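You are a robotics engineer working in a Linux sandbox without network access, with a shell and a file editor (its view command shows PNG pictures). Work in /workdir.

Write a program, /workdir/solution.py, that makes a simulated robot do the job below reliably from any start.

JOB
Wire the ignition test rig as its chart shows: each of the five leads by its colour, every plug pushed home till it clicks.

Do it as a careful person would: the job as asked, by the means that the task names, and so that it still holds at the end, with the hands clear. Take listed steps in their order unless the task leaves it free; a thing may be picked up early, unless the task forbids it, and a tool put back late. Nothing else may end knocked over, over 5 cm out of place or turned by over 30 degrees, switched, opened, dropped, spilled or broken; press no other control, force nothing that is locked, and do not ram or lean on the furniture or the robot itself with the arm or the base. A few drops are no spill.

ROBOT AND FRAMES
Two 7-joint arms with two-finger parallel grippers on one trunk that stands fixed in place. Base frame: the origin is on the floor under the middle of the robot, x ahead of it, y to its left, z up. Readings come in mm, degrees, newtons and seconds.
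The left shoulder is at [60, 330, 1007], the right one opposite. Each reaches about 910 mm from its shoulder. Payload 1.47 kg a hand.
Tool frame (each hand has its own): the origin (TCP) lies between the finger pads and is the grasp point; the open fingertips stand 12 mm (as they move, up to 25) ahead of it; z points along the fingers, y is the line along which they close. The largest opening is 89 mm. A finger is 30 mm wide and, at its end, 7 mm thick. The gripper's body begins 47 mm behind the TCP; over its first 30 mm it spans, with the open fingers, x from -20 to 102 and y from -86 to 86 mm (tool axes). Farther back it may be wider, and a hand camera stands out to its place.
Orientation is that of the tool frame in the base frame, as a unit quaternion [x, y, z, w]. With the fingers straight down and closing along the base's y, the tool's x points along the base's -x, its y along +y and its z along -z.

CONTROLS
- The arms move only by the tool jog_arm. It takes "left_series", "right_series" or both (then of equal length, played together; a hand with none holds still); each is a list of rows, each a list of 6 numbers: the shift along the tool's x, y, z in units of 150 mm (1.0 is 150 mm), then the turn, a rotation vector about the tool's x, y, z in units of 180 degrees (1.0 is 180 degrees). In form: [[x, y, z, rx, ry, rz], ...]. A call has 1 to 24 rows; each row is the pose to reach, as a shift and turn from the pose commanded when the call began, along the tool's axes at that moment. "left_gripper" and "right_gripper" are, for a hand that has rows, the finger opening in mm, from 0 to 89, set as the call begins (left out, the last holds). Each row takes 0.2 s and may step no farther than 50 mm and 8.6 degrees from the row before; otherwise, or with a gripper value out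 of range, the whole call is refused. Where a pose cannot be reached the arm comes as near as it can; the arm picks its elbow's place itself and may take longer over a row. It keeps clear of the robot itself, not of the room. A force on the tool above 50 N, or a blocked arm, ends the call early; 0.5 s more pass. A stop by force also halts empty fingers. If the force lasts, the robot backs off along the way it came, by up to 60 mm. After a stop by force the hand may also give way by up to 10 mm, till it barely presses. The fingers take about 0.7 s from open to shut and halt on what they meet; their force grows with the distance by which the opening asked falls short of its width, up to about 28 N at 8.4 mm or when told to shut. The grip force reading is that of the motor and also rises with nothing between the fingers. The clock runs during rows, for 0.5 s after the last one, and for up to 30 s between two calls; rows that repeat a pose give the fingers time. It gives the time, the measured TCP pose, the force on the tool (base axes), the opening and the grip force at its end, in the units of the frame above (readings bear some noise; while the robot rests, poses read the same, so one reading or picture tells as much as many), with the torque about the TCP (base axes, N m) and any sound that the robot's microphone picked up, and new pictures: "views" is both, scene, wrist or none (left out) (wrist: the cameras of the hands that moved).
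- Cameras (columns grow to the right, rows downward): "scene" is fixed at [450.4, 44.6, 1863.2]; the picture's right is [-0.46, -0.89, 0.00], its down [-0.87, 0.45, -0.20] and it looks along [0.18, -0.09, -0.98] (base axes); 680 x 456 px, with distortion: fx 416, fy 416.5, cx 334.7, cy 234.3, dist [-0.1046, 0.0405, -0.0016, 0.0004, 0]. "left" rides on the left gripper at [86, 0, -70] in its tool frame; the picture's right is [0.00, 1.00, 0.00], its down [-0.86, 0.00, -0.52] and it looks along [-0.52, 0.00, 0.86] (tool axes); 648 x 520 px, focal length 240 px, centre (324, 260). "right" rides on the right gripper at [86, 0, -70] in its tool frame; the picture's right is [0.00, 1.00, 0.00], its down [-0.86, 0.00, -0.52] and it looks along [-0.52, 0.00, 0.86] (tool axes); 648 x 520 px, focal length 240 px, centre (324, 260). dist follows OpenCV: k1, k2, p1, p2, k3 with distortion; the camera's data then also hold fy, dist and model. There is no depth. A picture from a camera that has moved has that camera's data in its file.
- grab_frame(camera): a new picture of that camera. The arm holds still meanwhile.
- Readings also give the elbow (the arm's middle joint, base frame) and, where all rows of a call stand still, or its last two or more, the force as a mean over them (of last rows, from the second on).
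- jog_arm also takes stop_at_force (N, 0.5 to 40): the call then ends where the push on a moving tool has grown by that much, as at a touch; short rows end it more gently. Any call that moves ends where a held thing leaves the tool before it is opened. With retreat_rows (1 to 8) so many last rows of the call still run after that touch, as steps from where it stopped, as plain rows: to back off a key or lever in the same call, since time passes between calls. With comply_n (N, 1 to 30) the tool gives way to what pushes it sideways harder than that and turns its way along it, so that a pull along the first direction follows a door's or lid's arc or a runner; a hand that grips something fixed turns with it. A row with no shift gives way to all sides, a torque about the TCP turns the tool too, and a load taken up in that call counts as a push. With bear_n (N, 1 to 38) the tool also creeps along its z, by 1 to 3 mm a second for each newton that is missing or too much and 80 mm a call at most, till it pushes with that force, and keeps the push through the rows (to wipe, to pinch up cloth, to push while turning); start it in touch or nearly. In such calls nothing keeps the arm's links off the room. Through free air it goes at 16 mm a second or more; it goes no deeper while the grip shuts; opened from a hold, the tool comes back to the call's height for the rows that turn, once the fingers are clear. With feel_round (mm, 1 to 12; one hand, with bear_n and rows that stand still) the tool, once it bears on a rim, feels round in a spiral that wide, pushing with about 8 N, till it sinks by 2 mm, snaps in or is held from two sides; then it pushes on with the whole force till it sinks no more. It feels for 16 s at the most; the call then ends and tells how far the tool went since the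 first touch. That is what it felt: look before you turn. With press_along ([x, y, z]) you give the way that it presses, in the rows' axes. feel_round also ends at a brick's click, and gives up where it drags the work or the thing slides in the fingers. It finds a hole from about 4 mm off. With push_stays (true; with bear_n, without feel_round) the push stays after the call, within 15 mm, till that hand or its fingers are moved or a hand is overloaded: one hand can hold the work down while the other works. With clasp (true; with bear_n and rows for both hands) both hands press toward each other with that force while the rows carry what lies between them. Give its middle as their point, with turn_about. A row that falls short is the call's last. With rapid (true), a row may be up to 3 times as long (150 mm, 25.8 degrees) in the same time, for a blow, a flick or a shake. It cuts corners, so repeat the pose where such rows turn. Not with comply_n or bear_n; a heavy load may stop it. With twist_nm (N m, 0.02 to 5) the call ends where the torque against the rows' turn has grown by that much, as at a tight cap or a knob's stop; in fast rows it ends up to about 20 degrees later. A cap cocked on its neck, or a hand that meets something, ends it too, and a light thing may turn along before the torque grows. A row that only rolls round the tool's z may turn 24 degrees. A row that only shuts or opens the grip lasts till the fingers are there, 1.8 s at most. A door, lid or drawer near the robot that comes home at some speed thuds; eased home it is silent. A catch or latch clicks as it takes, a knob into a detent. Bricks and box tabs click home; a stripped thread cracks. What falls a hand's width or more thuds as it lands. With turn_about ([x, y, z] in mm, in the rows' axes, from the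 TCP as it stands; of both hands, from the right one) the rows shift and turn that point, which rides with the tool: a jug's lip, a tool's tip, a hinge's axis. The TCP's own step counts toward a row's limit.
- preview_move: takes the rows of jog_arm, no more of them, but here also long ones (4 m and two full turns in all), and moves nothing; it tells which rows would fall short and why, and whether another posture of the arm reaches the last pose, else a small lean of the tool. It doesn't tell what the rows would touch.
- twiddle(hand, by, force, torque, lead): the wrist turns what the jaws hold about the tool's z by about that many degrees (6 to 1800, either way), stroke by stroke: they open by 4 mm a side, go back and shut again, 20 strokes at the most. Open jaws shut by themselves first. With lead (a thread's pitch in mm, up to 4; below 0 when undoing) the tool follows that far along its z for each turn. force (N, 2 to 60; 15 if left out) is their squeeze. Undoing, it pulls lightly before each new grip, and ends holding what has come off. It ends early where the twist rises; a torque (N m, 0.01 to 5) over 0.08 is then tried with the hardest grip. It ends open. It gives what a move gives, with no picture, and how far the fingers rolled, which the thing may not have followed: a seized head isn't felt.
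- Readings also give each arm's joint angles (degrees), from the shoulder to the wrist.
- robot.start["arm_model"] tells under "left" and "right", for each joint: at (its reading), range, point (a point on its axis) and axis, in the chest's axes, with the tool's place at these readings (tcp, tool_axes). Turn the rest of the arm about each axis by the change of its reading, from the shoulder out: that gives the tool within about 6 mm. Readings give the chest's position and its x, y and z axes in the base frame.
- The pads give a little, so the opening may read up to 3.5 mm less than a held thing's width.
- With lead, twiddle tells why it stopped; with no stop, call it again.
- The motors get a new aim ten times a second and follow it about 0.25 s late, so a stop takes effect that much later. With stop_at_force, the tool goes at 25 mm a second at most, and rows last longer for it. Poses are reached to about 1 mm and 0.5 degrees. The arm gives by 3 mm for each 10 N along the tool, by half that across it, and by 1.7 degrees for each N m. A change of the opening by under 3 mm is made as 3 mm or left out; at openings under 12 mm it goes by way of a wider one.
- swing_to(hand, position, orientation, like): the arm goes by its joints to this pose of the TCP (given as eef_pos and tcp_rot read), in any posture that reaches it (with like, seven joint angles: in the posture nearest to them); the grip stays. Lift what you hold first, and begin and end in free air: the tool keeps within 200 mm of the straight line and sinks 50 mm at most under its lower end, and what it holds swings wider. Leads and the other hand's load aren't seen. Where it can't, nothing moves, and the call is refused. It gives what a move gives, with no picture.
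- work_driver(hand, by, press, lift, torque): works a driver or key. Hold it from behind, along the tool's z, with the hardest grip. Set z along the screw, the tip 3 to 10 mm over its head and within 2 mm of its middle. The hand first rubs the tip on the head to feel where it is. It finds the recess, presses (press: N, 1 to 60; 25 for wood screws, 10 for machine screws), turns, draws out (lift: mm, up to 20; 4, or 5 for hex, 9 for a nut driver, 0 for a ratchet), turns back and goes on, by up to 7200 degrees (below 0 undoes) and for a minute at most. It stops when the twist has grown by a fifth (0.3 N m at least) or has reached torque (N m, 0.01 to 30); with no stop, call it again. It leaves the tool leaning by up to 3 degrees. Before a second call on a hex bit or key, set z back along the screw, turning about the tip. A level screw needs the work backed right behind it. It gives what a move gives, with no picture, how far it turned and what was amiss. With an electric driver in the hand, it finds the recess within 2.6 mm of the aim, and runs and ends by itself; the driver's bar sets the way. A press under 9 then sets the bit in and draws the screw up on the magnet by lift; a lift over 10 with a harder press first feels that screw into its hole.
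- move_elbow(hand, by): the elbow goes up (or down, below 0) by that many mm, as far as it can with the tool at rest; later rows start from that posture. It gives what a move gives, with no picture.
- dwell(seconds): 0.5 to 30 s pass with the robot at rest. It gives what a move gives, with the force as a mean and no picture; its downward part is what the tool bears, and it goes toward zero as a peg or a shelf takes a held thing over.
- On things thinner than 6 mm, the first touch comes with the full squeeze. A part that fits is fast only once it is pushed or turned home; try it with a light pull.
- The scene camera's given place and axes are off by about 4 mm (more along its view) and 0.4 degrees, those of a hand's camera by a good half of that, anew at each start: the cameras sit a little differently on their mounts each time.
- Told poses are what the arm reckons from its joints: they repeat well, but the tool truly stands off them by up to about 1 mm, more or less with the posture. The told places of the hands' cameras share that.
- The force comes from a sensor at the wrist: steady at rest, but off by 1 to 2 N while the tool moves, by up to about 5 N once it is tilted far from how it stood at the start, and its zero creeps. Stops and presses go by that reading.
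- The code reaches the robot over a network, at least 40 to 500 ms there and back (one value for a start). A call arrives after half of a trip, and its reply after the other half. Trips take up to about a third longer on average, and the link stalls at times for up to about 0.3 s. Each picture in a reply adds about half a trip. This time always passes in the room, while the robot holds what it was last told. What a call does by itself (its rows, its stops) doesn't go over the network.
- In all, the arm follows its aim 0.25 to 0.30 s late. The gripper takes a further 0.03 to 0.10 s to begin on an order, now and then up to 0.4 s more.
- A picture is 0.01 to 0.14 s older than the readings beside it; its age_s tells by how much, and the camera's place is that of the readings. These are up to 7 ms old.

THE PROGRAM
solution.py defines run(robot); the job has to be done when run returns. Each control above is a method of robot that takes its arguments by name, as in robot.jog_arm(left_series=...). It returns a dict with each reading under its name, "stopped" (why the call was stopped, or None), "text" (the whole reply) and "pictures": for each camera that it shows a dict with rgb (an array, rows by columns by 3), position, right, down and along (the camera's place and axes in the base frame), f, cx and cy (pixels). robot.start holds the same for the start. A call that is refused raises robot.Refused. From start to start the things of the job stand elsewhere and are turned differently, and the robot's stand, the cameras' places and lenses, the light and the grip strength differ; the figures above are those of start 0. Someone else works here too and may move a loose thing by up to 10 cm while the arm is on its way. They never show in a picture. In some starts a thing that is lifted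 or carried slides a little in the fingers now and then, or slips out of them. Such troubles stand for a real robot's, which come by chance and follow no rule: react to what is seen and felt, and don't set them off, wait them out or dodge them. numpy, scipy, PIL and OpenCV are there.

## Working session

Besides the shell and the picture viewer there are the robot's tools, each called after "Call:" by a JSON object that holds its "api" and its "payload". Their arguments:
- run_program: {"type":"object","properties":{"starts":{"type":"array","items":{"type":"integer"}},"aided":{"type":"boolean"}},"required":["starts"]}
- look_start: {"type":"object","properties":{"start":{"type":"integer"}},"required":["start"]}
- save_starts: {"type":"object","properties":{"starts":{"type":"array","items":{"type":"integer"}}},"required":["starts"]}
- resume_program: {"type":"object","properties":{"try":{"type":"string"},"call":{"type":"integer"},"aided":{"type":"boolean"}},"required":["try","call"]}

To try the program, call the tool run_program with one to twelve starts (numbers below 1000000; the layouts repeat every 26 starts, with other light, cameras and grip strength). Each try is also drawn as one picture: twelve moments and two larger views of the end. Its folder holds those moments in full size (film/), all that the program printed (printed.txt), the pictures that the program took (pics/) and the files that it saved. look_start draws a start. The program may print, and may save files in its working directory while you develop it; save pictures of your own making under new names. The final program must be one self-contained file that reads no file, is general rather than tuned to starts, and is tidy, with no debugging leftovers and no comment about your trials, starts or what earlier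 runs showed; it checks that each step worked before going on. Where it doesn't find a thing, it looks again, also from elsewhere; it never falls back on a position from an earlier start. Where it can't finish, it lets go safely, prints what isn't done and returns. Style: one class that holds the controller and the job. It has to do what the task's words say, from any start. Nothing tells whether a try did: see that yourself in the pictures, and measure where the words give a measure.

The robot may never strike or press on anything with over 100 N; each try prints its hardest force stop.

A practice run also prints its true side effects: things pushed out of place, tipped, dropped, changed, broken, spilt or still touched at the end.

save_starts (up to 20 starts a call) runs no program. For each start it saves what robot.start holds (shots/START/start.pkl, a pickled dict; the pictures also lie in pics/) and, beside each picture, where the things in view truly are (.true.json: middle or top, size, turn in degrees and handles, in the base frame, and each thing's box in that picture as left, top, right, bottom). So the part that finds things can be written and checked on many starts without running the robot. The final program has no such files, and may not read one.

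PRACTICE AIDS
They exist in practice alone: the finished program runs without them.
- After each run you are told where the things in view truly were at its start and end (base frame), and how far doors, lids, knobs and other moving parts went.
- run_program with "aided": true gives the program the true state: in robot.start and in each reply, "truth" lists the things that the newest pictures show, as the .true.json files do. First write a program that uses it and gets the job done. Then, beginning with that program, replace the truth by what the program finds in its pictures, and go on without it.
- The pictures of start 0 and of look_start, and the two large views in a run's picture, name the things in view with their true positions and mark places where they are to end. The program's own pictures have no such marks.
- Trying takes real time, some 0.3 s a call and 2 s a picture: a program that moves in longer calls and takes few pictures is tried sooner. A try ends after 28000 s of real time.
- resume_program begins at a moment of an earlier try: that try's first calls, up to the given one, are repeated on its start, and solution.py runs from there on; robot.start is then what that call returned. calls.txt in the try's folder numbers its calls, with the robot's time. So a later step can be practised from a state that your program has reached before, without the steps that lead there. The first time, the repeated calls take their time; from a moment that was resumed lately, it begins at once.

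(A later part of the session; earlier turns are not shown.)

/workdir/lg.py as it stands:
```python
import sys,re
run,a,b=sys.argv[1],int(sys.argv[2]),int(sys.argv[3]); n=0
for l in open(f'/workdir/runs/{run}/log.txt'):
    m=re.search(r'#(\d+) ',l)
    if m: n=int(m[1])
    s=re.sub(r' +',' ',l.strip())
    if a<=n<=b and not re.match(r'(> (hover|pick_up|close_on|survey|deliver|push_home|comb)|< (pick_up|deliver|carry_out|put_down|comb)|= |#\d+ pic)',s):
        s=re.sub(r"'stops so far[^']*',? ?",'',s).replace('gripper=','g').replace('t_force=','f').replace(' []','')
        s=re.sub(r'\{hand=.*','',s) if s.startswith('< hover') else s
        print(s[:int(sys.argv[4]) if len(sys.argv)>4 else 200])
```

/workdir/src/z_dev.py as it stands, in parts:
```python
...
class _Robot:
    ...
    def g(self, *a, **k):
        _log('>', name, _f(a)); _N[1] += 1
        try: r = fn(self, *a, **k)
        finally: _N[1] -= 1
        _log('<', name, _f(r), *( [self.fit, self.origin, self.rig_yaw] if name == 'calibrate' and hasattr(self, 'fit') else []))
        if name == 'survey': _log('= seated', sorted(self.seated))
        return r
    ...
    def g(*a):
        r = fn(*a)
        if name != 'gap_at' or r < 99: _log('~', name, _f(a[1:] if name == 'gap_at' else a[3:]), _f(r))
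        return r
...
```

```bash
cd /workdir; python3 summ.py '015_*' -b | cut -c1-200 | head -70; grep -nE "heard|gap_at \[green 1|push_on|check_seats|socket=1 " runs/015_start2/log.txt | cut -c1-210 | tail -32
```

```text
== 015_start2 t 788 | seated 10
  #24 yellow(-49,216,86 q0.85 c[0, 11, 98]) l>0 H:q0.89 L-5 c[3, 107] NOGRIP
  #71 yellow(-49,217,88 q0.84 c[0, 5, 101]) l>0 H:q0.88 L-5 G13 z20.6 DOWN
  #141 blue(-69,192,-136 q0.50 c[60, 58, 0]) r>3 H:q0.57 G21 c[0, 24]  o6.8 NOGRIP
  #153 blue(-59,206,54 q0.66 c[0, 40, 59]) l>3 H:q0.88 c[2, 151] z22.8 DOWN
  #168 LAY_ANEW [BLUE] TAKE[7] POP t-2.5X t-2.2X feel OK
  #198 blue(-152,98,46 q0.85 c[79, 5, 0]) l>3 H:q0.88 G-13 c[2, 76] z22.8 t-0.3 OK
  #216 yellow(-147,257,118 q0.83 c[0, 0, 0]) l>0 HOIST H:q0.89 z19.1 t2.2 OK
  #236 yellow(-222,119,-55 q0.86 c[0, 0, 0]) l>2 H:q0.88 z19.1 t3.0 t0.7 feel OK
  #261 red(-112,-9,-77 q0.82 c[0, 0, 0]) r>9 H:q0.84 z19.1 t-0.8 t-0.8 feel OK
  #286 red(-129,84,85 q0.69 c[133, 52, 0]) l>6 H:q0.66 G21 c[16, 97] z22.3 DOWN
  #301 red(-161,87,104 q0.83 c[80, 0, 0]) l>6 H:q0.76 G13 z19.1 DOWN
== 015_start7 t 785 | seated 10
  #61 yellow(-77,301,95 q0.77 c[6, 3, 0]) l>0 H:q0.88 c[0, 123] z22.7 t-3.2 t-3.2 feel OK
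  #87 yellow(-84,-0,-62 q0.86 c[0, 0, 0]) r>2 H:q0.88 z19.1 DOWN
  #216 red(-63,398,83 q0.84 c[0, 0, 0]) l>6 HOIST H:q0.88 z19.1 t-0.1 OK
  #236 red(-181,248,75 q0.85 c[34, 0, 0]) r>9 SHORT#239 SHORT#241 H:q0.85 FAIL
  #242 red(-181,247,75 q0.84 c[37, 0, 0]) r>9 SHORT#245 SHORT#247 H:q0.84 FAIL
  #248 red(-181,249,75 q0.85 c[33, 0, 0]) r>9 SHORT#251 SHORT#253 H:q0.85 FAIL
  #254 red(-181,248,75 q0.85 c[34, 0, 0]) r>9 SHORT#257 SHORT#259 H:q0.85 FAIL
== 015_start8 t 576 | seated 10
  #60 green(-4,-416,-74 q0.77 c[0, 0, 0]) r>5 HOIST H:q0.86 z19.1 t2.5 OK
  #135 red(-149,-198,-95 q0.78 c[0, 0, 0]) r>9 H:q0.84 z19.1 t2.9 SHORT#146 SHORT#147 SHORT#148 OK
  #153 red(-147,81,85 q0.76 c[0, 74, 67]) l>6 H:q0.83 G13 c[12, 130] z22.8 DOWN
  #187 black(-81,-277,-88 q0.68 c[0, 0, 54]) r>8 H:q0.84 G21 c[3, 92] z22. DOWN
  #220 black(-107,219,93 q0.76 c[0, 0, 0]) l>4 H:q0.85 z19.1 t0.0 t0.4 feel OK
== 015_start9 t 509 | seated 10
  #132 yellow(-28,381,89 q0.83 c[7, 0, 0]) l>0 HOIST H:q0.90 z19.1 t1.7 OK
80:      #49 t87 r [ -20.5 -262.9   55.9    0.1   -0.2    0.1] F[0.1, -0.3, -0.6] o13.0 t_force=21.344705464275314 ['heard: snap']
115:      #67 t129 l [-19.5  61.7  55.9  -0.2  -0.3   0.5] F[-0.8, 0.2, -0.2] o13.0 t_force=19.79375609162372 ['heard: snap']
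181:      #101 t207 r [ -20.8 -170.7   55.5   -0.    -0.5   -0.1] F[-0.7, 0.2, -0.4] o13.0 t_force=20.241377155173254 ['heard: snap']
194:> carry_out [{plug=green(-59,100,65 q0.82 c[0, 4, 0]) hand=left socket=1 path=[] cost=15.7}]
216:      #119 t248 l [-19.  214.8  56.4  -0.1  -0.8   0.2] F[-0.8, -0.2, -0.8] o13.0 t_force=20.916733334400035 ['heard: snap']
251:      #137 t288 r [-20.4 -15.8  59.3   0.2  -1.   -0.5] F[-0.2, 0.0, -0.6] o13.0 t_force=20.0267862505363 ['heard: snap']
323:  #174 t351 r [ -57.5 -171.2   56.    -0.    -0.1   -0.1] F[0.7, 0.3, 0.5] o13.0 t_force=25 ['heard: pop']
343:      #188 t439 r [ -24.4 -169.6   57.5    0.2   -1.3   -4.4] F[2.3, 2.4, -4.3] o13.0 t_force=15.671289335769899 ['heard: snap']
350:> check_seats []
353:  ~ gap_at [green 1] 2.0
359:  ~ gap_at [green 1] 2.0
365:< check_seats None
394:      #212 t481 l [-25.1 101.3  59.4   0.3  -1.1   0.2] F[-0.7, -0.5, -0.1] o13.0 t_force=20.40577564578543 ['heard: snap']
431:      #232 t555 l [-19.6 306.7  54.8   0.1  -0.8   0.1] F[-0.6, -0.6, -2.9] o13.0 t_force=16.762211930499724 ['heard: snap']
475:      #257 t611 l [-16.6 141.1  56.    0.6  -6.1   1.1] F[-19.7, 5.2, 3.5] o13.0 t_force=21.727207793864213 ['heard: snap']
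519:      #282 t668 r [ -20.4 -307.2   56.     0.2   -1.1    0.2] F[0.1, 0.3, -1.5] o13.0 t_force=22.08895664208557 ['heard: snap']
615:      #331 t775 l [-19.9 -80.6  55.6   0.1  -3.3   0.6] F[-3.6, 1.6, 0.6] o13.0 t_force=20.490019920397774 ['heard: snap']
622:> check_seats []
626:  ~ gap_at [green 1] 2.0
635:  ~ gap_at [green 1] 2.0
644:< check_seats None
```

```bash
cd /workdir && python3 - <<'EOF'
import re,glob,collections
for f in sorted(glob.glob('runs/01[45]_*/log.txt')):
    t=open(f).read().split('> check_seats')[-1]; g=collections.defaultdict(list)
    for k,v in re.findall(r'gap_at \[\w+ (\d)\] (\S+)',t): g[int(k)].append(int(float(v)))
    print(f[5:-8],' '.join(f"{k}:{','.join(map(str,g[k]))}" for k in range(10)))
EOF
python3 lg.py 015_start7 236 241 330;  python3 lg.py 015_start8 143 150 260; python3 lg.py 015_start2 174 190 150;  python3 lg.py 015_start2 250 259 150
```

```text
014_start1 0:-1 1:0,-1 2:-1,-1 3:-1,-1 4: 5:-1,-1 6:-1 7:-1,-1 8: 9:0
014_start2 0:-2 1:-1,-1 2: 3:-1,-1 4:0 5:-1,-1 6:0 7:-1,-2 8: 9:-1
014_start3 0:-2 1:-2,-1 2:-2,-2 3:-2,-2 4:-1 5:-1,-1 6:-1 7:-1,-1 8: 9:-2
014_start6 0:-2 1:-1,-1 2:-2,-2 3:-1,-1 4:-1 5:-1,-1 6:-1 7:-2,-2 8: 9:-2
015_start2 0:-2 1:2,2 2:-2,-2 3:-1,-1 4:0 5:-1,-1 6:0 7:-2,-1 8:-1 9:-1
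015_start7 0:-1 1:-1,-1 2:-1,-1 3:-1,-1 4:0 5:-1,-2 6:-2 7:-1,-2 8:0 9:-1
015_start8 0:0 1:1,1 2:1,0 3:1,1 4:2 5:1,-1 6:-1 7:-2,-2 8:-1 9:-2
015_start9 0:-1 1:0,-1 2:-1,-1 3:-1,-1 4:-1 5:-1,-1 6:-1 7:-1,-1 8:-1 9:-1
#236 t602 l [-150. 189.2 239.7 5.3 0.1 -0.1] F[-0.7, -0.4, 0.4] o23.6 | r [-149.9 -189.9 240.4 -5.3 -0. 0.1] F[-0.6, -0.5, -0.2] o24.4 g24.0 g24.0
< survey [red(-181,248,75 q0.85 c[34, 0, 0])]
> carry_out [{plug=red(-181,248,75 q0.85 c[34, 0, 0]) hand=right socket=9 path=[] cost=9.0}]
#239 t608 l [-273.5 457.6 261.3 9.9 -0.3 0.3] F[-0.7, -0.1, -0.1] o23.6 | r [-185.5 231.6 145.1 71.3 -0.2 -0. ] F[-0.7, -0.7, 0.1] o24.4 g24.0 g24.0 ['right hand out of reach, approached as far as the arm can: row 10 (row 10: joint 7 at its end (1 is at the shoulder); short by 11.0 mm and 2.0 degrees)']
#240 t611 l [-273.6 457.7 261.3 9.9 -0.3 0.3] F[-0.8, -0.3, 0.2] o88.8 | r [-184.5 231.3 145.5 71.5 -0.2 -0. ] F[-0.9, -0.7, 0.0] o88.8 g89.0 g89.0
#241 t612 l [-273.4 456.9 260.3 10.3 0.2 -0.1] F[-0.4, -0.1, 0.0] o23.6 | r [-184.2 231.9 138.5 71.7 0.1 -0.1] F[-0.6, -0.5, 0.4] o23.6 g24.0 g24.0 ['right hand out of reach, approached as far as the arm can: row 1 (row 1: joint 7 at its end (1 is at the shoulder); short by 37.0 mm and 2.0 degrees)']
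< hover [red(-181,248,75 q0.85 c[34, 0, 0]) None]
#143 t342 r [-148.8 -193.4 24. -95. -0.2 -0.3] F[-0.4, 0.0, 0.2] o12.9 g0.0
< close_on [-6. 0. 19.1]
#144 t356 r [ -45.2 -305.1 57.2 -0.8 0.1 -0.9] F[-0.5, 0.0, 0.1] o12.9 f6
~ held_tilt [2.9 True]
~ held_middle [2.9 None] [-6.6 -0. 18.3]
#146 t357 r [ -45.2 -305.1 57.2 -0.8 0.1 -0.9] F[-0.8, 0.0, -0.1] o12.9 f6 ['right hand out of reach, approached as far as the arm can: row 1 (row 1: joint 3, 7 at its end (1 is at the shoulder); short by 5.0 mm and 4.0 degrees)']
#147 t358 r [ -44. -303.9 55.9 -0.7 -0.9 -1.2] F[-0.2, 0.5, 0.1] o12.9 f6 ['right hand out of reach, approached as far as the arm can: row 1 (row 1: joint 3, 7 at its end (1 is at the shoulder); short by 4.0 mm and 2.0 degrees)']
#148 t361 r [ -30.2 -305.4 55.1 -1.3 -2.5 -1.6] F[-3.0, -1.1, -1.4] o12.9 f6 ['right hand out of reach, approached as far as the arm can: row 12 (row 12: joint 3, 7 at its end (1 is at the shoulder); short by 3.0 mm and 1.0 degrees)']
#149 t364 r [ -18.7 -305.7 54.4 -1.4 -3.1 -1.6] F[-0.7, -1.8, -2.6] o12.9 f19.511447291497518 ['heard: snap']
< push_home True
#150 t366 r [ -18.2 -304.4 55.8 -0.9 -2.5 -1.3] F[-0.6, 0.0, 0.1] o21.6 g22.0
#174 t351 r [ -57.5 -171.2 56. -0. -0.1 -0.1] F[0.7, 0.3, 0.5] o13.0 f25 ['heard: pop']
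#175 t372 r [-185.8 69.3 429.2 0.2 42.5 0.3] F[0.7, 1.0, 1.5] o13.0 f6
#176 t393 r [-208.3 -64.2 332. -0.1 36.5 -0.1] F[0.4, 1.2, 1.8] o13.0 f6
#177 t409 r [ -50.5 -171.2 56.1 0.1 0.3 -0. ] F[0.1, 0.5, 0.1] o13.0 f6
~ held_tilt [-2.5 False]
~ held_middle [-0.0 None] [-10. 0. 18.7]
#179 t410 r [ -46.6 -171.5 56.1 0.1 -0.3 -0.2] F[-0.1, 0.3, -0.2] o13.0 f6
#180 t411 r [ -45.6 -171. 55.1 -0.3 0.3 0. ] F[0.1, 0.3, 0.1] o13.0 f6
#181 t413 r [ -39.7 -170.7 55.9 -0.3 0.3 0. ] F[0.0, 0.1, 0.1] o13.0 f6
#182 t415 r [ -48.5 -171.3 55.4 -0.3 0.2 0. ] F[0.5, 0.5, -0.4] o13.0
~ held_tilt [-2.2 False]
~ held_middle [-0.0 [ -39.7 -170.7 55.9 -0.3 0.3 0. ]] [-10.6 0. 19.2]
#184 t416 r [ -47.6 -170.7 56.2 0.2 -0.2 0.3] F[0.2, 0.2, -0.2] o13.0 f6
#185 t417 r [ -45.8 -171.5 56.1 0.2 0.2 -0. ] F[0.4, 0.4, -0.2] o13.0 f6
#186 t420 r [ -37. -170.9 57.1 0.1 -0. -0.3] F[-0.5, 0.0, 0.5] o13.0 f6
#187 t437 r [ -30.1 -169.2 58.9 -0.1 -1.1 -4.4] F[-6.9, 1.3, -2.1] o13.0 bear_n=10 l_round=5 s_along=[-1.0, 1.2246467991473532e-16, -0.0] ['the right 
#188 t439 r [ -24.4 -169.6 57.5 0.2 -1.3 -4.4] F[2.3, 2.4, -4.3] o13.0 f15.671289335769899 ['heard: snap']
< push_home True
#189 t441 r [ -24.4 -169.6 57.5 0.2 -1.3 -4.4] F[0.2, 0.3, 0.2] o21.6 g22.0
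#190 t443 r [ -26.8 -166.6 117.6 -0.3 -0.6 -4.1] F[-0.2, 0.2, -0.3] o21.6
#250 t593 l [-41.7 141.6 55.3 -0.1 -2.9 -0.1] F[-0.9, -0.4, 0.6] o13.0
~ held_tilt [0.7 True]
~ held_middle [0.7 [-31.5 141.7 55.8 -0.1 -2.9 -0.1]] [-3.4 -0. 16.8]
#252 t594 l [-40.7 142. 54.4 -0.1 -1.1 0.2] F[-0.7, -0.3, 0.2] o13.0 f6
#253 t595 l [-37.7 141.8 53.2 -0.1 -0.7 -0. ] F[-0.9, -0.1, 0.6] o13.0 f6
#254 t597 l [-33.3 142.1 52.8 -0.1 -1. 0.1] F[-0.9, -0.1, 0.0] o13.0 f6
#255 t603 l [-24.9 141.3 57.1 0.7 -2.6 0.5] F[-2.2, 0.8, 0.3] o13.0 bear_n=10 l_round=5 s_along=[-0.9999195851177514, 1.2245483193192037e-16, -0.01268
#256 t605 l [-23.6 141.3 56.8 0.4 -3. 0.8] F[0.4, -0.5, -1.1] o13.0 f20.63991525575881
#257 t611 l [-16.6 141.1 56. 0.6 -6.1 1.1] F[-19.7, 5.2, 3.5] o13.0 f21.727207793864213 ['heard: snap']
< push_home True
#258 t612 l [-16.8 141.2 56. 0.6 -6.1 1.1] F[-1.1, -0.1, -0.1] o21.6 g22.0
#259 t614 l [ -5.9 140.2 117.3 0.7 -5. 0.7] F[-0.5, -0.3, 0.0] o21.6
```

```bash
cd /workdir && ls && wc -l src/*.py && cat mk.sh && cat src/a_head.py
```

```text
ba0.py
ba1.py
base.py
cal.pkl
crop.py
ih1.py
ih2.py
ih3.py
ih4.py
inh.py
lay.py
layouts.pkl
lg.py
m0.py
m1.py
m2.py
m3.py
mk.sh
mk_collect.py
mkres.py
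mt.py
mt2.py
offl.py
pics
reach.py
rig0.py
runs
see.py
shots
solution.py
src
src_v1
src_v2
start0
summ.py
t1.py
t2.py
t3.py
t4.py
t5.py
t6.py
truth0.pkl
tv1.py
v
x1.py
   65 src/a_head.py
  412 src/b_geom.py
  632 src/c_job.py
   60 src/z_dev.py
 1169 total
#!/bin/sh
cd /workdir
if [ "$1" = final ]; then cat src/a_head.py src/b_geom.py src/c_job.py > solution.py; else cat src/a_head.py src/b_geom.py src/c_job.py src/z_dev.py > solution.py; fi
python3 -c "import ast,sys;ast.parse(open('solution.py').read())" && python3 -m pyflakes solution.py 2>/dev/null | head; wc -l solution.py
"""Wire the ignition test rig as its chart shows.

Lengths are in mm, angles in degrees, forces in newtons. Once the rig is found, all places are
in its frame: x is 0 at the socket face and grows into the rig, y is 0 at the middle of the
socket row and grows to the left, z is 0 on the bench. A pose is (x, y, z, yaw, pitch, roll).
"""
from collections import Counter
from itertools import combinations, product
from types import SimpleNamespace

import cv2
import numpy as np
from scipy import ndimage, optimize
from scipy.spatial.transform import Rotation

# The robot.
SIDES = {"left": 1, "right": -1}
SHOULDER = np.array([60.0, 330.0, 1007.0])
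ARM_SPAN, WRIST_BACK, WRIST_OFFSET = 648.8, 247.0, 76.0
WRIST_MIDDLE, WRIST_SWING = 148.0, 170.0
ELBOW_OUT = [-60.0, 55.0, 100.0, 115.0, -55.0, 90.0, -130.0]
FINGER_TIP = 25.2
FINGER_HALF_WIDTH, FINGER_THICKNESS = 15.0, 7.5
# A finger and its links, from the tip upward: (how far out from the pad, tool z).
FINGER_OUTLINE = [(7.5, 25.2), (10.5, 13), (14.5, 13), (15.5, -10), (17.5, -20), (39.5, -35),
                  (48.5, -45), (53.5, -47)]
HAND_BODY = np.array([[-20, -50, -50], [102, 50, -50]], float)
# A hand's camera in the tool: its place, and its picture's right, down and line of sight.
CAMERA_PLACE = np.array([86.0, 0.0, -70.5])
CAMERA_AXES = np.array([[0, 1, 0], [-0.856, 0, -0.517], [-0.517, 0, 0.856]])

# The rig: its sockets from left to right, and boxes (lowest and highest corner) round its parts.
SOCKET_Y = np.array([307.0, 215.0, 142.0, 102.0, 62.0, -16.0, -80.0, -171.0, -263.0, -307.0])
SOCKET_Z = 36.9
RIG_BOXES = np.array([[[-9, -347, 0], [150, 359, 4]],
                      [[0, -331, 0], [55, 344, 68]],
                      [[50, -347, 0], [320, 359, 135]]], float)
# The bench top in front of the rig and beside it (lowest and highest x and y).
BENCH = np.array([[-268.0, -470.0], [120.0, 480.0]])

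# A plug, along its axis from the middle of the barrel toward the pin.
PLUG_RADIUS = 6.5
BARREL_END, PIN_TIP, SLEEVE_END = 15.0, 29.0, -25.0
PUSH = 23.0
# How much longer a lead is, from plug to plug, than its sockets lie apart.
LEAD_SLACK = 223.0
# The barrel's upper front edge and the sleeve's end as a camera sees them: (along, above).
PLUG_MARKS = np.array([[14.5, 6.1], [-26.4, 0.0]])

# Places to grip a plug at: (how far along it, cost). From the first two it can be pushed home.
GRIPS = [(-6.0, 0.0), (-13.0, 1.5), (4.0, 6.0), (13.0, 6.0), (21.0, 6.5), (-21.0, 6.5)]
USUAL_HOLD, REAR_HOLD = (np.array([along, 0.0, FINGER_TIP - PLUG_RADIUS]) for along, _ in GRIPS[:2])
# Ways to stand over a lying plug: (lean about its axis, finger opening, cost).
STANCES = [(0, 24, 0.0), (0, 19, 0.7), (5, 19, 1.5), (-5, 19, 1.5), (10, 19, 3.0), (-10, 19, 3.0),
           (14, 18, 7.0), (-14, 18, 7.0)]
CARRY_X, CARRY_Z = -115.0, 76.0
# Poses of the left hand from which the bench is searched; the right hand mirrors them.
STATIONS = [(-150, 190, 240, 5, 0, 0), (-190, 260, 200, 5, 0, 0), (-110, 130, 200, 5, 0, 0)]

# The leads' hues against the bench, as log(red / green) and log(yellow / blue).
HUES = {"red": (1.05, 0.42), "yellow": (0.02, 0.8), "green": (-0.72, 0.02), "blue": (-0.5, -1.0)}
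COLOURS = [*HUES, "black"]
# How much red, green and blue the chart's inks take from its paper.
INKS = {"red": (0.1, 0.8, 0.8), "yellow": (0.0, 0.1, 0.75), "green": (0.75, 0.3, 0.7),
        "blue": (0.75, 0.55, 0.05), "black": (0.8, 0.8, 0.8)}
```

```bash
cd /workdir && cat src/b_geom.py
```

```text
def turned(yaw, pitch=0.0, roll=0.0):
    """Tool axes: fingers down and camera toward the robot at zero; roll is about the yaw line."""
    turn = Rotation.from_euler("ZXY", [yaw, roll, -pitch], degrees=True)
    return turn.as_matrix() @ np.diag([-1.0, 1.0, -1.0])


def heading(yaw, pitch=0.0):
    yaw, pitch = np.radians(yaw), np.radians(pitch)
    return np.array([np.cos(yaw) * np.cos(pitch), np.sin(yaw) * np.cos(pitch), np.sin(pitch)])


def corners(box):
    return np.array(list(product(*np.transpose(box))), float)


def wrap(angle):
    return (angle + 180.0) % 360.0 - 180.0


def distance(first, second):
    """How far two places lie apart, seen from above."""
    return float(np.hypot(first[0] - second[0], first[1] - second[1]))


def mirrored(pose):
    """That pose for the left hand and its mirror image for the right one."""
    return {hand: [np.multiply(pose, (1, side, 1, side, 1, side))] for hand, side in SIDES.items()}


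def holding(held, middle, yaw, roll=0.0, pitch=0.0):
    """The pose that puts a plug's middle, which lies at `held` in the tool, at that place."""
    return np.array([*(middle - turned(yaw, pitch, roll) @ held), yaw, pitch, roll])


def advanced(pose, by):
    """The pose moved along its fingers."""
    return pose + np.pad(turned(*pose[3:])[:, 2] * by, (0, 3))


def placed(points, pose):
    """Where points of the tool are at that pose."""
    return pose[:3] + points @ turned(*pose[3:]).T


def in_steps(pose, path, step):
    """The poses along a path, no farther apart than the robot takes them."""
    poses = []
    for goal in map(np.array, path):
        change = goal - pose
        turn = np.abs(change[3:]) @ (1.0, 1.5, 1.5)
        count = max(int(np.ceil(max(np.linalg.norm(change[:3]) / step, turn / 8.3) - 1e-6)), 1)
        poses += [pose + change * k / count for k in range(1, count + 1)]
        pose = goal
    return poses


def as_row(start, pose):
    back = turned(*start[3:]).T
    turn = Rotation.from_matrix(back @ turned(*pose[3:])).as_rotvec() / np.pi
    return [*(back @ (pose[:3] - start[:3]) / 150.0).tolist(), *turn.tolist()]


def finger_points(opening, side):
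    """Points on one finger's outer edges, in the tool's frame."""
    out, z = np.vstack([np.linspace(a, b, 4) for a, b in zip(FINGER_OUTLINE, FINGER_OUTLINE[1:])]).T
    out, z = np.append(0.0, out), np.append(FINGER_TIP, z)
    return np.vstack([np.column_stack([np.full_like(z, x), side * (opening / 2 + out), z])
                      for x in (-FINGER_HALF_WIDTH, 0.0, FINGER_HALF_WIDTH)])


def hand_points(opening):
    return np.vstack([finger_points(opening, 1), finger_points(opening, -1), corners(HAND_BODY)])


def seat(socket):
    """The middle of a plug that is home in that socket."""
    return np.array([-BARREL_END, SOCKET_Y[socket], SOCKET_Z])


def seated_box(socket):
    """The box round a plug that sits in that socket."""
    y, reach = SOCKET_Y[socket], PLUG_RADIUS + 0.5
    return np.array([[SLEEVE_END - BARREL_END - 5, y - reach, SOCKET_Z - reach],
                     [0, y + reach, SOCKET_Z + reach]])


def bench_spots():
    """Places at which a plug may be laid down."""
    return np.array([[x, y, PLUG_RADIUS] for x in np.arange(BENCH[0, 0] + 45, -85, 15.0)
                     for y in np.arange(BENCH[0, 1] + 60, BENCH[1, 1] - 60, 15.0)])


def room(points, boxes):
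    """The least distance from any of the points to any of the boxes."""
    outside = np.maximum(boxes[:, None, 0] - points, points - boxes[:, None, 1])
    return float(np.linalg.norm(np.maximum(outside, 0), axis=-1).min())


def dragged(plug, anchor, length):
    """How a plug comes to lie when its lead, so long, is drawn to that place; None if it stays."""
    away = (plug.middle - anchor) * (1, 1, 0)
    pull = np.linalg.norm(away) - length
    if pull < 20:
        return None
    return SimpleNamespace(middle=plug.middle - away * pull / (pull + length),
                           yaw=np.degrees(np.arctan2(away[1], away[0])))


def ramp(value, low, high):
    return np.clip((value - low) / (high - low), 0.0, 1.0)


def project(view, points):
    local = (points - view.position) @ view.axes.T
    return local[..., :2] / np.maximum(local[..., 2:], 1e-3) * view.f + view.centre


def rays(view, pixels):
    flat = (pixels - view.centre) / view.f
    return np.concatenate([flat, np.ones_like(flat[..., :1])], axis=-1) @ view.axes


def on_level(view, pixels, height):
    """The points at that height which these pixels show."""
    ray = rays(view, np.asarray(pixels, float))
    return view.position + ray * (height - view.position[2]) / ray[..., 2:]


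def sample(view, image, points):
    """The image's values at a grid of points."""
    pixels = project(view, points).astype(np.float32)
    return cv2.remap(image, pixels[..., 0], pixels[..., 1], cv2.INTER_LINEAR)


def grid(first, second):
    return np.meshgrid(first, second, indexing="ij")


def find_dots(rgb):
    """Pixel places of the small dark spots that stand alone on a lighter ground."""
    grey = rgb.astype(np.float32).mean(axis=2)
    strength = np.zeros_like(grey)
    for sigma in (1.0, 1.5, 2.2, 3.2):
        smooth = cv2.GaussianBlur(np.log(grey + 8), (0, 0), sigma)
        xx, yy = cv2.Sobel(smooth, -1, 2, 0, ksize=1), cv2.Sobel(smooth, -1, 0, 2, ksize=1)
        xy = cv2.Sobel(smooth, -1, 1, 1, ksize=3) / 4
        strength = np.maximum(strength, ((xx + yy) / 2 - np.hypot((xx - yy) / 2, xy)) * sigma ** 2)
    peaks = (strength == ndimage.maximum_filter(strength, 7)) & (strength > 0.03)
    dots = []
    for row, column in np.argwhere(peaks[7:-7, 7:-7]):
        patch = grey[row:row + 15, column:column + 15]
        ground = np.median(patch)
        depth = np.maximum(0.7 * ground + 0.3 * patch[6:9, 6:9].min() - patch, 0)
        labels = ndimage.label(depth > 0)[0]
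        spot = labels == labels[7, 7]
        if labels[7, 7] and ground > 45 and spot.sum() == spot[1:-1, 1:-1].sum():
            down, across = ndimage.center_of_mass(depth * spot)
            dots.append((column + across, row + down))
    return np.array(dots).reshape(-1, 2)


def match_socket_row(view, dots):
    """The level row of sockets that explains most dots: (count, x, y, z, yaw)."""
    if len(dots) < 2:
        return (0,)
    empty = np.ones(view.rgb.shape[:2], np.uint8)
    empty[dots[:, 1].round().astype(int), dots[:, 0].round().astype(int)] = 0
    near = ramp(cv2.distanceTransform(empty, cv2.DIST_L2, 5), 3.5, 1.0).astype(np.float32)
    ray = rays(view, dots)
    ray = ray[ray[:, 2] < -0.1]
    ray = ray[np.argsort(ray[:, 1] / ray[:, 2])] if len(ray) else ray
    ray = ray / -ray[:, 2:]
    first, second = np.triu_indices(len(ray), 1)
    span = ray[first] - ray[second]
    keep = np.abs(span[:, 0]) < span[:, 1]
    first, span = first[keep], span[keep]
    length = np.linalg.norm(span, axis=1, keepdims=True)
    best = (0,)
    for left, right in combinations(SOCKET_Y, 2):
        drop = (left - right) / length
        keep = (drop[:, 0] > 40) & (np.linalg.norm(ray[first] * drop, axis=1) < 1000)
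        if left - right < 150 or not keep.any():
            continue
        along = (span / length)[keep]
        middle = view.position + (ray[first] * drop)[keep] - left * along
        counts = sample(view, near, middle[:, None] + SOCKET_Y[:, None] * along[:, None]).sum(axis=1)
        k = counts.argmax()
        best = max(best, (counts[k], *middle[k], np.degrees(np.arctan2(-along[k, 0], along[k, 1]))))
    return best


def remounted(view, mount):
    """The view with its camera shifted and turned a little, in its own axes."""
    axes = Rotation.from_rotvec(np.radians(mount[3:])).as_matrix() @ view.axes
    return SimpleNamespace(**{**vars(view), "position": view.position + mount[:3] @ view.axes, "axes": axes})


def read_terminals(rgb):
    """The colours of the chart's ten terminals, which it draws spaced like the sockets."""
    picture = cv2.blur(rgb, (1, 3)).astype(np.float32) + 6
    ink = 1 - picture / cv2.morphologyEx(picture, cv2.MORPH_CLOSE, np.ones((1, 11)))
    stroke = cv2.dilate(ink.max(axis=2), np.ones((1, 3)))
    rows = []
    for scale in np.arange(0.2, 0.7, 0.004):
        offsets = np.round((SOCKET_Y - SOCKET_Y[-1]) * scale).astype(int)
        room = stroke.shape[1] - offsets[0]
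        weakest = np.min([stroke[:, offset:offset + room] for offset in offsets], axis=0)
        rows += [(weakest[row, column], row, column + offsets)
                 for row, column in enumerate(weakest.argmax(axis=1)) if weakest[row, column] > 0.2]
    inks = np.array([INKS[colour] for colour in COLOURS])
    inks /= np.linalg.norm(inks, axis=1, keepdims=True)
    readings = Counter()
    for _, row, columns in rows:
        tones = [ink[row, max(column - 2, 0):column + 3].sum(axis=0) for column in columns]
        colours = tuple(COLOURS[k] for k in np.argmax(tones @ inks.T, axis=1))
        if all(colours.count(colour) == 2 for colour in COLOURS):
            readings[colours] += 1
    return readings


def top_view(view, area, cell, height=3.0):
    """The picture as seen straight down from the same place, to scale at that height."""
    x, y = grid(np.arange(*area[:, 0], cell), np.arange(*area[:, 1], cell))
    points = np.dstack([x, y, np.full_like(x, height)])
    return SimpleNamespace(
        position=view.position, axes=np.array([[0.0, 1, 0], [1, 0, 0], [0, 0, -1]]),
        f=(view.position[2] - height) / cell, cell=cell, points=points,
        centre=(view.position[:2] - points[0, 0, :2])[::-1] / cell,
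        rgb=sample(view, view.rgb, points),
        seen=sample(view, np.ones(view.rgb.shape[:2], np.float32), points) > 0.999)


def hide(top, points):
    """Mark what lies behind the convex body with these corners as not seen."""
    outline = cv2.convexHull(np.clip(project(top, points), -2e4, 2e4).round().astype(np.int32))
    top.seen &= cv2.fillConvexPoly(np.zeros(top.seen.shape, np.uint8), outline, 1) == 0


def separate_colours(top):
    """Add to a top view how much each pixel shows of each lead's colour, from 0 to 1."""
    red, green, blue = np.log(top.rgb.astype(np.float32) + 6).transpose(2, 0, 1)
    redness, yellowness = red - green, (red + green) / 2 - blue
    if top.seen.any():
        redness -= np.median(redness[top.seen])
        yellowness -= np.median(yellowness[top.seen])
    nearest = ndimage.distance_transform_edt(~top.seen, return_distances=False, return_indices=True)
    ground = cv2.medianBlur(top.rgb[..., 0][tuple(nearest)], int(22 / top.cell) * 2 + 1)
    dark = np.log(ground.astype(np.float32) + 6) - red
    strength = np.hypot(redness, yellowness)
    maps = {"black": ramp(dark - 2 * yellowness, 0.65, 1.15) * ramp(strength, 0.65, 0.5)}
    for colour, (a, b) in HUES.items():
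        share = (redness * a + yellowness * b - 1.2 * np.abs(redness * b - yellowness * a)) / (a * a + b * b)
        maps[colour] = ramp(share - 0.6 * dark * (colour == "yellow"), 0.22, 0.62)
    # A blue lead's edges look black, and a black barrel has a bright streak along it.
    maps["black"] *= ramp(cv2.dilate(maps["blue"], np.ones((5, 5))), 0.8, 0.4)
    streak = cv2.getStructuringElement(cv2.MORPH_ELLIPSE, (int(4 / top.cell) * 2 + 1,) * 2)
    maps["black"] = cv2.morphologyEx(maps["black"], cv2.MORPH_CLOSE, streak)
    top.maps = {colour: (part * top.seen).astype(np.float32) for colour, part in maps.items()}


def plug_plane(view, middle, axis, along, across):
    """Points in the plane through a plug's axis that faces the camera, and how far a disc of
    unit radius on that axis reaches along it in that plane."""
    sight = (middle - view.position) / np.linalg.norm(middle - view.position)
    sideways = np.cross(axis, sight)
    sine = max(np.linalg.norm(sideways), 0.3)
    points = middle + along[..., None] * axis + across[..., None] * sideways / sine
    return points, abs(axis @ sight) / sine


def plug_match(top, colour, middle, axis):
    """How well the colour fills a plug's outline and leaves its surround bare (1 at best)."""
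    along, across = grid(np.arange(-27, 26.5, 1.0), np.arange(-10.5, 11, 1.0))
    points, slant = plug_plane(top, middle, axis, along, across)
    end = BARREL_END + slant * np.sqrt(np.maximum(PLUG_RADIUS ** 2 - across ** 2, 0))
    barrel = ramp(np.abs(across), PLUG_RADIUS + 0.5, PLUG_RADIUS - 0.5) * ramp(end - np.abs(along), -0.5, 0.5)
    sleeve = ramp(np.abs(across), 3.7, 2.7) * (along < 0)
    inside = np.maximum(barrel, sleeve)
    return float((sample(top, top.maps[colour], points) * (2 * inside - 1)).sum() / inside.sum())


def climb(score, start, steps, rounds):
    """Raise a score by trying each value up and down, with ever shorter steps."""
    best, steps = np.array(start, float), np.diag(np.array(steps, float))
    top = score(best)
    for _ in range(rounds):
        for _ in range(6):
            before = top
            for step in (*steps, *-steps):
                value = score(best + step)
                if value > top:
                    best, top = best + step, value
            if top == before:
                break
        steps = steps / 2
    return best, top


def fit_lying_plug(top, colour, x, y):
    """The plug of that colour which lies on the bench about there."""
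    def score(place):
        return plug_match(top, colour, np.array([*place[:2], PLUG_RADIUS]), heading(place[2]))

    yaw = max(range(0, 180, 20), key=lambda angle: score((x, y, angle)))
    fits = [climb(score, (x, y, angle), (2.4, 2.4, 8), 2) for angle in (yaw, yaw - 180)]
    place, quality = climb(score, max(fits, key=lambda fit: fit[1])[0], (0.6, 0.6, 2), 2)
    return SimpleNamespace(colour=colour, middle=np.array([*place[:2], PLUG_RADIUS]), yaw=place[2],
                           quality=quality, top=top)


def find_lying_plugs(top, colour):
    """All likely plugs of one colour in a top view."""
    bulk = cv2.GaussianBlur(top.maps[colour], (0, 0), 5 / top.cell)
    peaks = np.argwhere((bulk == ndimage.maximum_filter(bulk, int(20 / top.cell))) & (bulk > 0.45))
    peaks = sorted(map(tuple, peaks), key=lambda peak: -bulk[peak])[:4]
    plugs = [fit_lying_plug(top, colour, *on_level(top, peak[::-1], PLUG_RADIUS)[:2]) for peak in peaks]
    return [plug for plug in plugs if plug.quality > 0.4]


def clutter(plug, grip):
    """How much lead lies under one finger, between the fingers and under the other one, in
    square mm, when a plug is gripped so far along it."""
    along, across = grid(grip + np.arange(-FINGER_HALF_WIDTH - 1, FINGER_HALF_WIDTH + 3), np.arange(-19.5, 20))
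    points = plug.middle + along[..., None] * heading(plug.yaw) + across[..., None] * heading(plug.yaw + 90)
    leads = [sample(plug.top, part, points) * ((name != plug.colour) | (np.abs(across) > 9))
             for name, part in plug.top.maps.items()]
    return [float(part.sum()) for part in np.split(ramp(np.max(leads, axis=0), 0.2, 0.7), (11, 29), axis=1)]


def crowding(tops, colour, spots):
    """How thickly leads of other colours lie round each of those spots."""
    crowds = []
    for top in tops:
        others = ramp(np.max([part for name, part in top.maps.items() if name != colour], axis=0), 0.2, 0.7)
        crowds.append(sample(top, cv2.GaussianBlur(others, (0, 0), 22 / top.cell), spots[None])[0])
    return np.max(crowds, axis=0)


def gap_at(top, colour, socket):
    """How far short of home a top view shows a plug of that colour in the socket; endless for none."""
    gaps = np.arange(-4.0, 15.0)
    fits = [plug_match(top, colour, seat(socket) - (gap, 0, 0), heading(0)) for gap in gaps]
    return gaps[np.argmax(fits)] if max(fits) > 0.43 else np.inf


def plug_axes(tilt):
    """A held plug's axis and the direction above it, in the tool, when its pin is tilted up so far."""
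    return np.array([heading(180, -tilt), heading(180, -tilt - 90)])


def sight_held_plug(view, colour, held):
    """The pixels of a held plug's marks. The view is in the tool's frame, the plug about at `held`."""
    step, middle = 0.2, 30
    along, across = grid(np.arange(-48, 44, step), np.arange(-middle, middle + 1) * step)
    points = np.dstack([held[0] - along, across, np.full_like(along, held[2])])
    patch, along = sample(view, view.rgb.astype(np.float32), points), along[:, 0]
    ground = np.median(patch[along < -30], axis=(0, 1)) + 1
    body = np.median(patch[np.abs(along) < 14, middle - 10:middle + 11], axis=(0, 1)) + 1
    weights = (colour != "black") * body / np.linalg.norm(body) - ground / np.linalg.norm(ground)
    weights /= np.linalg.norm(weights) + 1e-6

    # The front edge is an arc on either side of the pin.
    columns = np.r_[middle - 20:middle - 9, middle + 10:middle + 21]
    rows = np.flatnonzero((along > 8) & (along < 36))
    arc = rows[:, None] - np.round(0.019 * (columns - middle) ** 2).astype(int)
    edges = sum(patch[arc - k, columns] - patch[arc + k, columns] for k in (2, 4, 6)).mean(axis=1)
    near = np.abs(rows - rows[(edges @ weights).argmax()]) * step < 2.5
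    front = rows[(np.linalg.norm(edges, axis=1) * near).argmax()]

    # The sleeve ends where the outline narrows to the lead's width.
    rises = np.pad(np.gradient(patch @ weights, axis=1), ((0, 0), (20, 20)))
    centres = np.arange(-12, 13) + middle + 20
    widths = np.array([(rises[:, centres - half] - rises[:, centres + half]).max(axis=1) for half in range(20)])
    widths /= np.linalg.norm(np.maximum(widths[6:], 0), axis=0) + 1e-3
    ahead = np.arange(-22, 31)
    halves = np.round(np.interp(ahead * step, (-1.2, 0.6, 6.0), (1.7, 2.45, 3.2)) / step).astype(int)
    rows = np.flatnonzero((along > max(along[front] - 56, -43)) & (along < along[front] - 36))
    rear = rows[widths[halves, rows[:, None] + ahead].mean(axis=1).argmax()]
    return project(view, points[[front, rear], middle])


def held_tilt(view, marks, held):
    """How far a held plug's pin is tilted up, going by how far apart its marks are seen, and
    whether the place of its front edge bears that out."""
    def places(pixels):
        return on_level(view, pixels, held[2])[:, 0]

    tilts = np.arange(-25.0, 21.0)
    expected = [places(project(view, held + PLUG_MARKS @ plug_axes(tilt))) for tilt in tilts]
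    tilt = float(np.interp(np.ptp(places(marks)), np.ptp(expected, axis=1), tilts))
    ahead = expected[tilts.searchsorted(0)][0] - places(marks)[0]
    return tilt, abs(3 * ahead - 1.4 - tilt) < 6 + abs(tilt) / 5


def held_middle(view, marks, held, tilt, touch):
    """Where a held plug's middle is in the tool.

    Its front edge lies on a line of sight. How far along that line follows from the pose `touch`,
    at which the pin met the rig's face, or else from the bench on which the barrel lay.
    """
    axes = plug_axes(tilt)
    edge = PLUG_MARKS[0] @ axes

    def middle(depth):
        return (on_level(view, marks[0], depth + edge[2]) - edge) * (1, 0, 1)

    if touch is None:
        return middle(held[2] - BARREL_END * abs(axes[0, 2]))
    depths = held[2] + np.array([-8.0, 6.0])
    return middle(np.interp(0, [placed(middle(depth) + PIN_TIP * axes[0], touch)[0] for depth in depths], depths))
```

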